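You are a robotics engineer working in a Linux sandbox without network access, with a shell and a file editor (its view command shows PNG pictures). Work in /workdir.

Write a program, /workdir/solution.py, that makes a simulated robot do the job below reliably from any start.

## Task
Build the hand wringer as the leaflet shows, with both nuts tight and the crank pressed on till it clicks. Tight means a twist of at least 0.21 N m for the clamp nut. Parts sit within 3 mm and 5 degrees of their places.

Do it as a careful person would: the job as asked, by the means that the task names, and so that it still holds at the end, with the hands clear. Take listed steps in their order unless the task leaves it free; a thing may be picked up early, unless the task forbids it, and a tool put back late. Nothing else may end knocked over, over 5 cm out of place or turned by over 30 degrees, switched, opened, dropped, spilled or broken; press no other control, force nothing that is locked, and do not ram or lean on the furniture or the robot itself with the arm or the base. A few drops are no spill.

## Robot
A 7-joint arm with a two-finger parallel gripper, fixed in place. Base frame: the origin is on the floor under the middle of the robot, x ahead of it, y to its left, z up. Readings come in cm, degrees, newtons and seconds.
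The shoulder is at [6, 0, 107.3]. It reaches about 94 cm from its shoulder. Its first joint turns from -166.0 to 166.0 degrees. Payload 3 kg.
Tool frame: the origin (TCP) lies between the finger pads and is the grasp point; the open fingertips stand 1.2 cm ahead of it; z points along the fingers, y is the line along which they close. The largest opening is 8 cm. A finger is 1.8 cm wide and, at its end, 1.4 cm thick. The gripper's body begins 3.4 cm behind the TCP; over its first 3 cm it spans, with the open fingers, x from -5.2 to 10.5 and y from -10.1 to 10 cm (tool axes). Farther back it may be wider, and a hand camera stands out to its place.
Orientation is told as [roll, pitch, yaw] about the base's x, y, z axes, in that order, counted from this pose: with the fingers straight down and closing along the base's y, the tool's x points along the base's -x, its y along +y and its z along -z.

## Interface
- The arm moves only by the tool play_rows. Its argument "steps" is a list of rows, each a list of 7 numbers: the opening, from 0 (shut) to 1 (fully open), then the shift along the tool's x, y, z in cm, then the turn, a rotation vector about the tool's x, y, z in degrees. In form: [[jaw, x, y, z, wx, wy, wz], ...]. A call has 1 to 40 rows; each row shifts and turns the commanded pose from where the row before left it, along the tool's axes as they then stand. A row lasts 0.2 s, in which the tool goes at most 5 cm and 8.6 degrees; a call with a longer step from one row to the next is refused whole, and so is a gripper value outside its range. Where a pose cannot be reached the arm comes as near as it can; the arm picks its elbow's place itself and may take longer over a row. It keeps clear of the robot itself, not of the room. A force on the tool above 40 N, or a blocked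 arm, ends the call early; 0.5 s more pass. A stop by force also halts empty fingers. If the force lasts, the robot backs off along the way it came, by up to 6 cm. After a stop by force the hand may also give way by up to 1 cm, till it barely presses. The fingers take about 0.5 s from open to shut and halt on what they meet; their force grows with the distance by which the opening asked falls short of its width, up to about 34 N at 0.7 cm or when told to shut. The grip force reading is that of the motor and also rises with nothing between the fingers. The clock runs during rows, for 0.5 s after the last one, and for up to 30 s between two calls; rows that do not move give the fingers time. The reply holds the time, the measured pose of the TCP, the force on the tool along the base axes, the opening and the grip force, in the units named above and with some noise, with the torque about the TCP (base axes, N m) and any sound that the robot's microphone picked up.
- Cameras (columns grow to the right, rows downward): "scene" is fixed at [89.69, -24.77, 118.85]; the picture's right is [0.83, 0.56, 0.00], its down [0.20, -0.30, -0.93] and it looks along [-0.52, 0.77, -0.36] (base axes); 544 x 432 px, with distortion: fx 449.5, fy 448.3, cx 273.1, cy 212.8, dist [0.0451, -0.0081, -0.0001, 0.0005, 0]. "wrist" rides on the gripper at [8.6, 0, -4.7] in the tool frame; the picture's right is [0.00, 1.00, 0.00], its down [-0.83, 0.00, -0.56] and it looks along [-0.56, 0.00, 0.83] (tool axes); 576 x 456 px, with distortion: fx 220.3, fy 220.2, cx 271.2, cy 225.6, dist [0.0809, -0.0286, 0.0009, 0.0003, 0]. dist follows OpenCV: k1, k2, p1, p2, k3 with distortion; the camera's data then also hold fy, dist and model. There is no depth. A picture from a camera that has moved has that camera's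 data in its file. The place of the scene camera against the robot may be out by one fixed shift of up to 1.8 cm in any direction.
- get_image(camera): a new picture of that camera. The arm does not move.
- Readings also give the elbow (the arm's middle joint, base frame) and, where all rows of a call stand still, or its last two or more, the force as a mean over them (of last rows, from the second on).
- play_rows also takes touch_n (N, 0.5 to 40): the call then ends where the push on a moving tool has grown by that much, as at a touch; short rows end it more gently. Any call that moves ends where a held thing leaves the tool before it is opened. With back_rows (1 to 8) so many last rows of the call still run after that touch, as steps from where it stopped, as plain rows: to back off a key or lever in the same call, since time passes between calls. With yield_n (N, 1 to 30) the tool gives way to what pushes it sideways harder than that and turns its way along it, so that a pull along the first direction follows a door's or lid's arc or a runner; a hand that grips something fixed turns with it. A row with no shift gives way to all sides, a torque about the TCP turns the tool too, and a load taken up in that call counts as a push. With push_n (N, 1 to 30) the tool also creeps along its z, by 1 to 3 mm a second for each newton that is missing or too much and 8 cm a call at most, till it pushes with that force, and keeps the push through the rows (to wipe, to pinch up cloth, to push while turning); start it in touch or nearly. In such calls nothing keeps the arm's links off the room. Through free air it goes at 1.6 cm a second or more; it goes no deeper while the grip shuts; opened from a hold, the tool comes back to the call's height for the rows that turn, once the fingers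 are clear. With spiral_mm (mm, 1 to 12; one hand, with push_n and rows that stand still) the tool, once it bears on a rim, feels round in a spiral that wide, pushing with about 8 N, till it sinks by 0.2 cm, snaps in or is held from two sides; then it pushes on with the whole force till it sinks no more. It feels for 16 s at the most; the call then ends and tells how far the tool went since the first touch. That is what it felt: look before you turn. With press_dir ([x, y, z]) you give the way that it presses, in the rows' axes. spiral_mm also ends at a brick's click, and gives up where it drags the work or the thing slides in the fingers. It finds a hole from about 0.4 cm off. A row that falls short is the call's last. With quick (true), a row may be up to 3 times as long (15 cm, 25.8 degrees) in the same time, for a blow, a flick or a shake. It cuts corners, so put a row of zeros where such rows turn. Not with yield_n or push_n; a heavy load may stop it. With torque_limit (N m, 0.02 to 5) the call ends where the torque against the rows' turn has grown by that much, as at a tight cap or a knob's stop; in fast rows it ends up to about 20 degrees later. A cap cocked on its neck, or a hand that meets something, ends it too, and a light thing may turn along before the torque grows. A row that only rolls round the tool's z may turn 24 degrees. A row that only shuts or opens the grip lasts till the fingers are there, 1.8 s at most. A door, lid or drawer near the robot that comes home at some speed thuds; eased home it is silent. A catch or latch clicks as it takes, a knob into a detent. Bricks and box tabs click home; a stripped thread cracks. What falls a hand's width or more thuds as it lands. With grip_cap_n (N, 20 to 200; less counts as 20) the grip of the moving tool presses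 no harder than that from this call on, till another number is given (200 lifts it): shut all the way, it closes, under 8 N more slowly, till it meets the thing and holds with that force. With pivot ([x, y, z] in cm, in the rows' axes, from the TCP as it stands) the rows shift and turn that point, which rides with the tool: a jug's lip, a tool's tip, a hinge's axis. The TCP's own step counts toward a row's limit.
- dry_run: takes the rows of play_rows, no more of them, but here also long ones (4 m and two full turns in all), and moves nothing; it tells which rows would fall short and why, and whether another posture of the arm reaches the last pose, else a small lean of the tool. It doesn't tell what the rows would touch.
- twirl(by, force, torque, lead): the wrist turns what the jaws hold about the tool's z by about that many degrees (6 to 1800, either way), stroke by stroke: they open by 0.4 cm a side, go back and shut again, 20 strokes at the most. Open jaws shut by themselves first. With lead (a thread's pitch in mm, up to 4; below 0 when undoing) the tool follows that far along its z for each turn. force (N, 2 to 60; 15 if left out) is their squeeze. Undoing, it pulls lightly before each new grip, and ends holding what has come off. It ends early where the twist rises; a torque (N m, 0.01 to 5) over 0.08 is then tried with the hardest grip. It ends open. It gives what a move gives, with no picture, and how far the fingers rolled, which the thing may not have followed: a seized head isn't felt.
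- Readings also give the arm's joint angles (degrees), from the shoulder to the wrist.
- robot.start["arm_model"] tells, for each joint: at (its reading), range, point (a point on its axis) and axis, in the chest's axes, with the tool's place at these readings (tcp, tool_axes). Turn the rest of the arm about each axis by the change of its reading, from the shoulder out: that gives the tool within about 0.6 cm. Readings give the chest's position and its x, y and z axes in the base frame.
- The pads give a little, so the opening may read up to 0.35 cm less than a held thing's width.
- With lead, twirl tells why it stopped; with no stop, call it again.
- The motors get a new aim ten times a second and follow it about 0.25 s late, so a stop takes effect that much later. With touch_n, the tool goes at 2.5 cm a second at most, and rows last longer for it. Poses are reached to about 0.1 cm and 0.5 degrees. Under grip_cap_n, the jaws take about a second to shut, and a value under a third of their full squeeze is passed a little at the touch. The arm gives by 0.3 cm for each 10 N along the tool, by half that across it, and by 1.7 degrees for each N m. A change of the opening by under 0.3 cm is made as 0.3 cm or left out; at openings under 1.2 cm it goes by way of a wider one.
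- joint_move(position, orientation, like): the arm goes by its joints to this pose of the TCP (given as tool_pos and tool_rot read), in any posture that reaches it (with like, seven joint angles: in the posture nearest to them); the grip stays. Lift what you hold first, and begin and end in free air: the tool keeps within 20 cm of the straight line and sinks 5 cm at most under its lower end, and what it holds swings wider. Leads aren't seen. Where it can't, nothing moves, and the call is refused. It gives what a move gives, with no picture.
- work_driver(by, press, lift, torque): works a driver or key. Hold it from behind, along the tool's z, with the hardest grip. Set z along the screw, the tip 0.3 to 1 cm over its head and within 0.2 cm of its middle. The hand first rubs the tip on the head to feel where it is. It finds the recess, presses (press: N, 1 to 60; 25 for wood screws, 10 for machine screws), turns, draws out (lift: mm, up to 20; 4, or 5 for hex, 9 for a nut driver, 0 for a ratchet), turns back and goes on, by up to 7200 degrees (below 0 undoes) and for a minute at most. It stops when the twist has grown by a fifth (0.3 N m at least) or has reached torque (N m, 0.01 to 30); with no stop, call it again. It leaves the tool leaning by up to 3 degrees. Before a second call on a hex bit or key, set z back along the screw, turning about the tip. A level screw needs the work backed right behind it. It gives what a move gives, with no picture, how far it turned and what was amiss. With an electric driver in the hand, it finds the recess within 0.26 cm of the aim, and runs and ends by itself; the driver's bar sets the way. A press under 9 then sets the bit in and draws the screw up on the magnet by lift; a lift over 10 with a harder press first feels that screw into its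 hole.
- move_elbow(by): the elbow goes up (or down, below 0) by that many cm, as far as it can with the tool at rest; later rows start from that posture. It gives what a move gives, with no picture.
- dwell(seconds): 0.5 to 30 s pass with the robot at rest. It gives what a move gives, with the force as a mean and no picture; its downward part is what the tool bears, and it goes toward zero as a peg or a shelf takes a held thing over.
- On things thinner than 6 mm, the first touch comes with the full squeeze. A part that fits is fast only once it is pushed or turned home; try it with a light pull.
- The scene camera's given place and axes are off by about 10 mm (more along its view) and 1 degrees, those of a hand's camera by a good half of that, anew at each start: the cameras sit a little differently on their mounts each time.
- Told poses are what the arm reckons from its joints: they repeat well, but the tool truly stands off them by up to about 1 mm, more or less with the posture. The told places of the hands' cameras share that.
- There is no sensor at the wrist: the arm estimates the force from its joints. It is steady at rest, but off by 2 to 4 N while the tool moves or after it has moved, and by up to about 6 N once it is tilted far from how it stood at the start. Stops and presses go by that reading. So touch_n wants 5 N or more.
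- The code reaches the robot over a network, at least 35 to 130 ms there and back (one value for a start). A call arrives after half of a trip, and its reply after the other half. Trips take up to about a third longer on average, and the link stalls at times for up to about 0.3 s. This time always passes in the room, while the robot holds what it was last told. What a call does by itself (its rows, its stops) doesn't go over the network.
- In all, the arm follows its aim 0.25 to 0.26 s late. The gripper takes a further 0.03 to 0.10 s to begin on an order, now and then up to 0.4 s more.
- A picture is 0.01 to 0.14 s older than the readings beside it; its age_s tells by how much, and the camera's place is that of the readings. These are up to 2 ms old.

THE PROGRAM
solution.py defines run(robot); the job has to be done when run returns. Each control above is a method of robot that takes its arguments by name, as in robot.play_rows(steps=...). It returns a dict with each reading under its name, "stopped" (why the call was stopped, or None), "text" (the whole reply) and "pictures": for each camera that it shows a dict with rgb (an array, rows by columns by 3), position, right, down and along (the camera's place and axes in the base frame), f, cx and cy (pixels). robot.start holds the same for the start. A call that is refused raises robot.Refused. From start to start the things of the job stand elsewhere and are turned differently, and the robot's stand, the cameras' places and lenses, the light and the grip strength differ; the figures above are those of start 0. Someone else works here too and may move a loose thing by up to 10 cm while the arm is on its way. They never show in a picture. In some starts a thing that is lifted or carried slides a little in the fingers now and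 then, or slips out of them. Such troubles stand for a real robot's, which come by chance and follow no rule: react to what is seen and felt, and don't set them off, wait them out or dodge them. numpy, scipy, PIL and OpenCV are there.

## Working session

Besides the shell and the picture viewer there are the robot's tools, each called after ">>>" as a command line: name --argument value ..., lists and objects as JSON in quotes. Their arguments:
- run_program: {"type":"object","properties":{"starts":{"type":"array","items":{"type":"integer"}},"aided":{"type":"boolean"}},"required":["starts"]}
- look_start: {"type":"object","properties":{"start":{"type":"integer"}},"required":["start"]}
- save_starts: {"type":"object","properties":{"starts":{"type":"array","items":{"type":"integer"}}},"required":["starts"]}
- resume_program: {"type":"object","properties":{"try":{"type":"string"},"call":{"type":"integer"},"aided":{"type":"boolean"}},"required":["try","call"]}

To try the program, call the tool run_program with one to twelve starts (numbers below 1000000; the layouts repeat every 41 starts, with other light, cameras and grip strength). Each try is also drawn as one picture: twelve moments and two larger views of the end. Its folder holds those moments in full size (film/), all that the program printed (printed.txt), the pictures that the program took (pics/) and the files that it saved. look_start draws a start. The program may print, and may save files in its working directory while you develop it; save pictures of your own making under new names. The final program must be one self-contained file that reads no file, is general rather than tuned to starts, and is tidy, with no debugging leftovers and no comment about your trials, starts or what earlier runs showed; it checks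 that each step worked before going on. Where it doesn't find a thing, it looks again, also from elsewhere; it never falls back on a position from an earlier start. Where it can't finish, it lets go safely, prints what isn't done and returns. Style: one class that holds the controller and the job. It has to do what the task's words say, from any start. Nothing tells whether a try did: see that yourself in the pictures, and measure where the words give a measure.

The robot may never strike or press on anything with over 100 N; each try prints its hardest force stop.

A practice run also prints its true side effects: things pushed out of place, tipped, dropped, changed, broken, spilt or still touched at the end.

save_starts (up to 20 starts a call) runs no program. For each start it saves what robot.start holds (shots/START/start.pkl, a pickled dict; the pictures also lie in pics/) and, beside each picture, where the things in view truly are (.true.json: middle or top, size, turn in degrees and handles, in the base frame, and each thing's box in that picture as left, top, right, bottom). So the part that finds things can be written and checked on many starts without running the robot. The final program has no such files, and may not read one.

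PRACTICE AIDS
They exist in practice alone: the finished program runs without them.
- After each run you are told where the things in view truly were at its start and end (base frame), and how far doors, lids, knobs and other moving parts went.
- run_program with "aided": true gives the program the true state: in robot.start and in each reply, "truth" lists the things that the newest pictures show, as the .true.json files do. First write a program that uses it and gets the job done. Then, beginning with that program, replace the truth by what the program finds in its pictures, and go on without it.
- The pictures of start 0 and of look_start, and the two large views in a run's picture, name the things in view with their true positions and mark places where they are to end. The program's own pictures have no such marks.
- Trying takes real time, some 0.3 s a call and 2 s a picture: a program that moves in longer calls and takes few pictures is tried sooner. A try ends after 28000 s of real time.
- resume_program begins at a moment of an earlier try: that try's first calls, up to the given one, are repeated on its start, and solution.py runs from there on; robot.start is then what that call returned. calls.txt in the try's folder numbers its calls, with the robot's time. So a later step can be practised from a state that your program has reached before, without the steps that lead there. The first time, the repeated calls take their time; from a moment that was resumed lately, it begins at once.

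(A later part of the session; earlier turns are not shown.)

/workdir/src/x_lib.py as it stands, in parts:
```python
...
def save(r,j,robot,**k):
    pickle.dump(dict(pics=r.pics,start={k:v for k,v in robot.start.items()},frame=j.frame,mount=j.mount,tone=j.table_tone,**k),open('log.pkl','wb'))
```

```bash
cd /workdir; python3 - <<'EOF'
from PIL import Image,ImageDraw
ids=['202','207','209','216','218','220','230','243','304']
W=Image.new('RGB',(3*576,3*456))
for i,k in enumerate(ids):
    im=Image.open(f'/workdir/runs/049_start216/pics/{k}_wrist.png').convert('RGB'); ImageDraw.Draw(im).text((4,4),k,fill=(255,0,0)); W.paste(im,(i%3*576,i//3*456))
W.save('/tmp/s216.png')
EOF
md5sum solution.py runs/049_start216/solution.py runs/048_start252/solution.py; grep -n -E "^\s*#" solution.py; grep -n -i -E "trial|start [0-9]|earlier|debug|TODO" solution.py; cat runs/048*/printed.txt runs/049*/printed.txt | sort | uniq -c
```

```text
a7cc8c155e850366083a778ab0c18377  solution.py
a7cc8c155e850366083a778ab0c18377  runs/049_start216/solution.py
a7cc8c155e850366083a778ab0c18377  runs/048_start252/solution.py
15:# ---------------------------------------------------------------- poses and solids
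203:# ---------------------------------------------------------------- the kit and the robot
204:# The frame's axes: x along the rollers toward the crank, y toward the studs, z up from the table.
256:# A pinch: a point of the part, the part's axis along which the jaws shut, the width there, and how far
257:# the TCP stays behind that point.
318:# Views for the hand camera: the point looked at, the heading from the frame's y, the dip and the distance.
372:# ---------------------------------------------------------------- pictures
432:# How much a pixel looks like each paint, from 0 to 1, by its tones counted from the table's.
625:    # ------------------------------------------------------------ the arm's geometry
684:    # ------------------------------------------------------------ keeping clear
738:    # ------------------------------------------------------------ moving
893:    # ------------------------------------------------------------ seeing
1249:    # ------------------------------------------------------------ choosing grips
1502:    # ------------------------------------------------------------ handling a part
1711:    # ------------------------------------------------------------ the job
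1200:        views, hints, earlier = [], [], len(self.inspections)
1206:                fresh = len(same) < 3 and max(same, default=-1) < earlier
1207:                if fresh and not part.seen and share > least and len(self.inspections) < earlier + count:
1282:        def trial(choice, settings):
1288:        pool = foremost([trial(choice, self.random.uniform(low, high)) for choice in islice(cycle(choices), 4000)], 24)
1290:            trials = [trial(best.choice, self.random.normal(best.settings, spread * (high - low)).clip(low, high))
1292:            pool = [foremost(pair)[0] for pair in zip(pool, trials)]
1834:        todo = list(STEPS)
1838:            while todo:
1839:                self.persist(todo[0][0], partial(self.try_step, *todo[0]))
1840:                todo.pop(0)
1844:            print(f"Stopped: {trouble}. Not fitted: {', '.join(name for name, _ in todo) or 'nothing'}.")
     12 The wringer is built.
      1 beam: something is in the way
      1 beam: the part is not where it lay
      1 bronze block: something is in the way
      1 bronze block: the grip missed
      2 bronze block: the part is not where it lay
      1 crank: stopped in row 6: the held thing left the tool; the commanded pose is now the measured one
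      1 crank: stopped in row 7: the held thing left the tool; the commanded pose is now the measured one
      1 crank: stopped in row 8: the held thing left the tool; the commanded pose is now the measured one
      1 nut: not found
      1 nut: the part is not where it lay
      1 pressure block: the part is not where it lay
      1 spring: the held thing left the tool; the commanded pose is now the measured one
      1 spring: the part does not go in
      1 top roller: the part lies otherwise than planned for
```

View /tmp/s216.png

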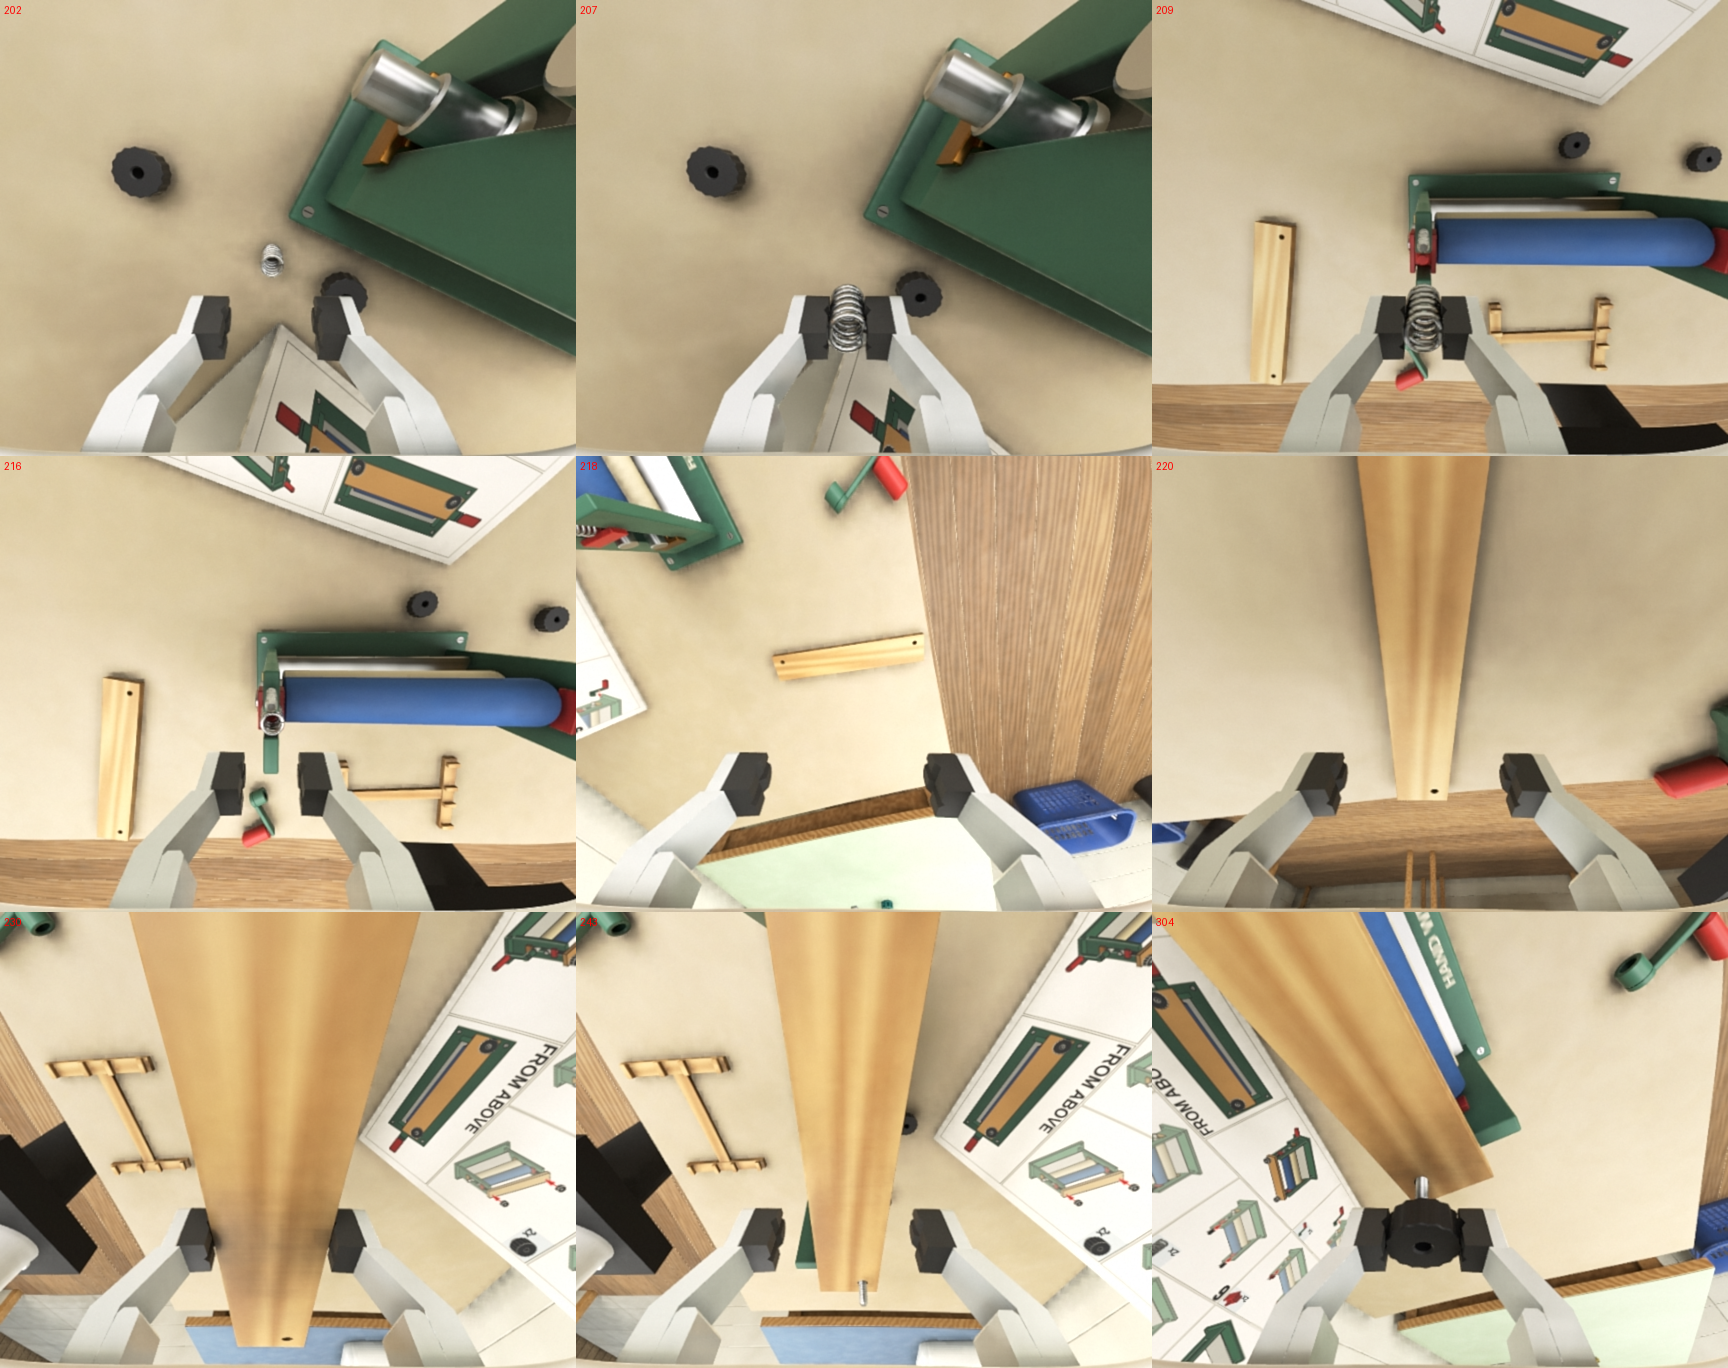

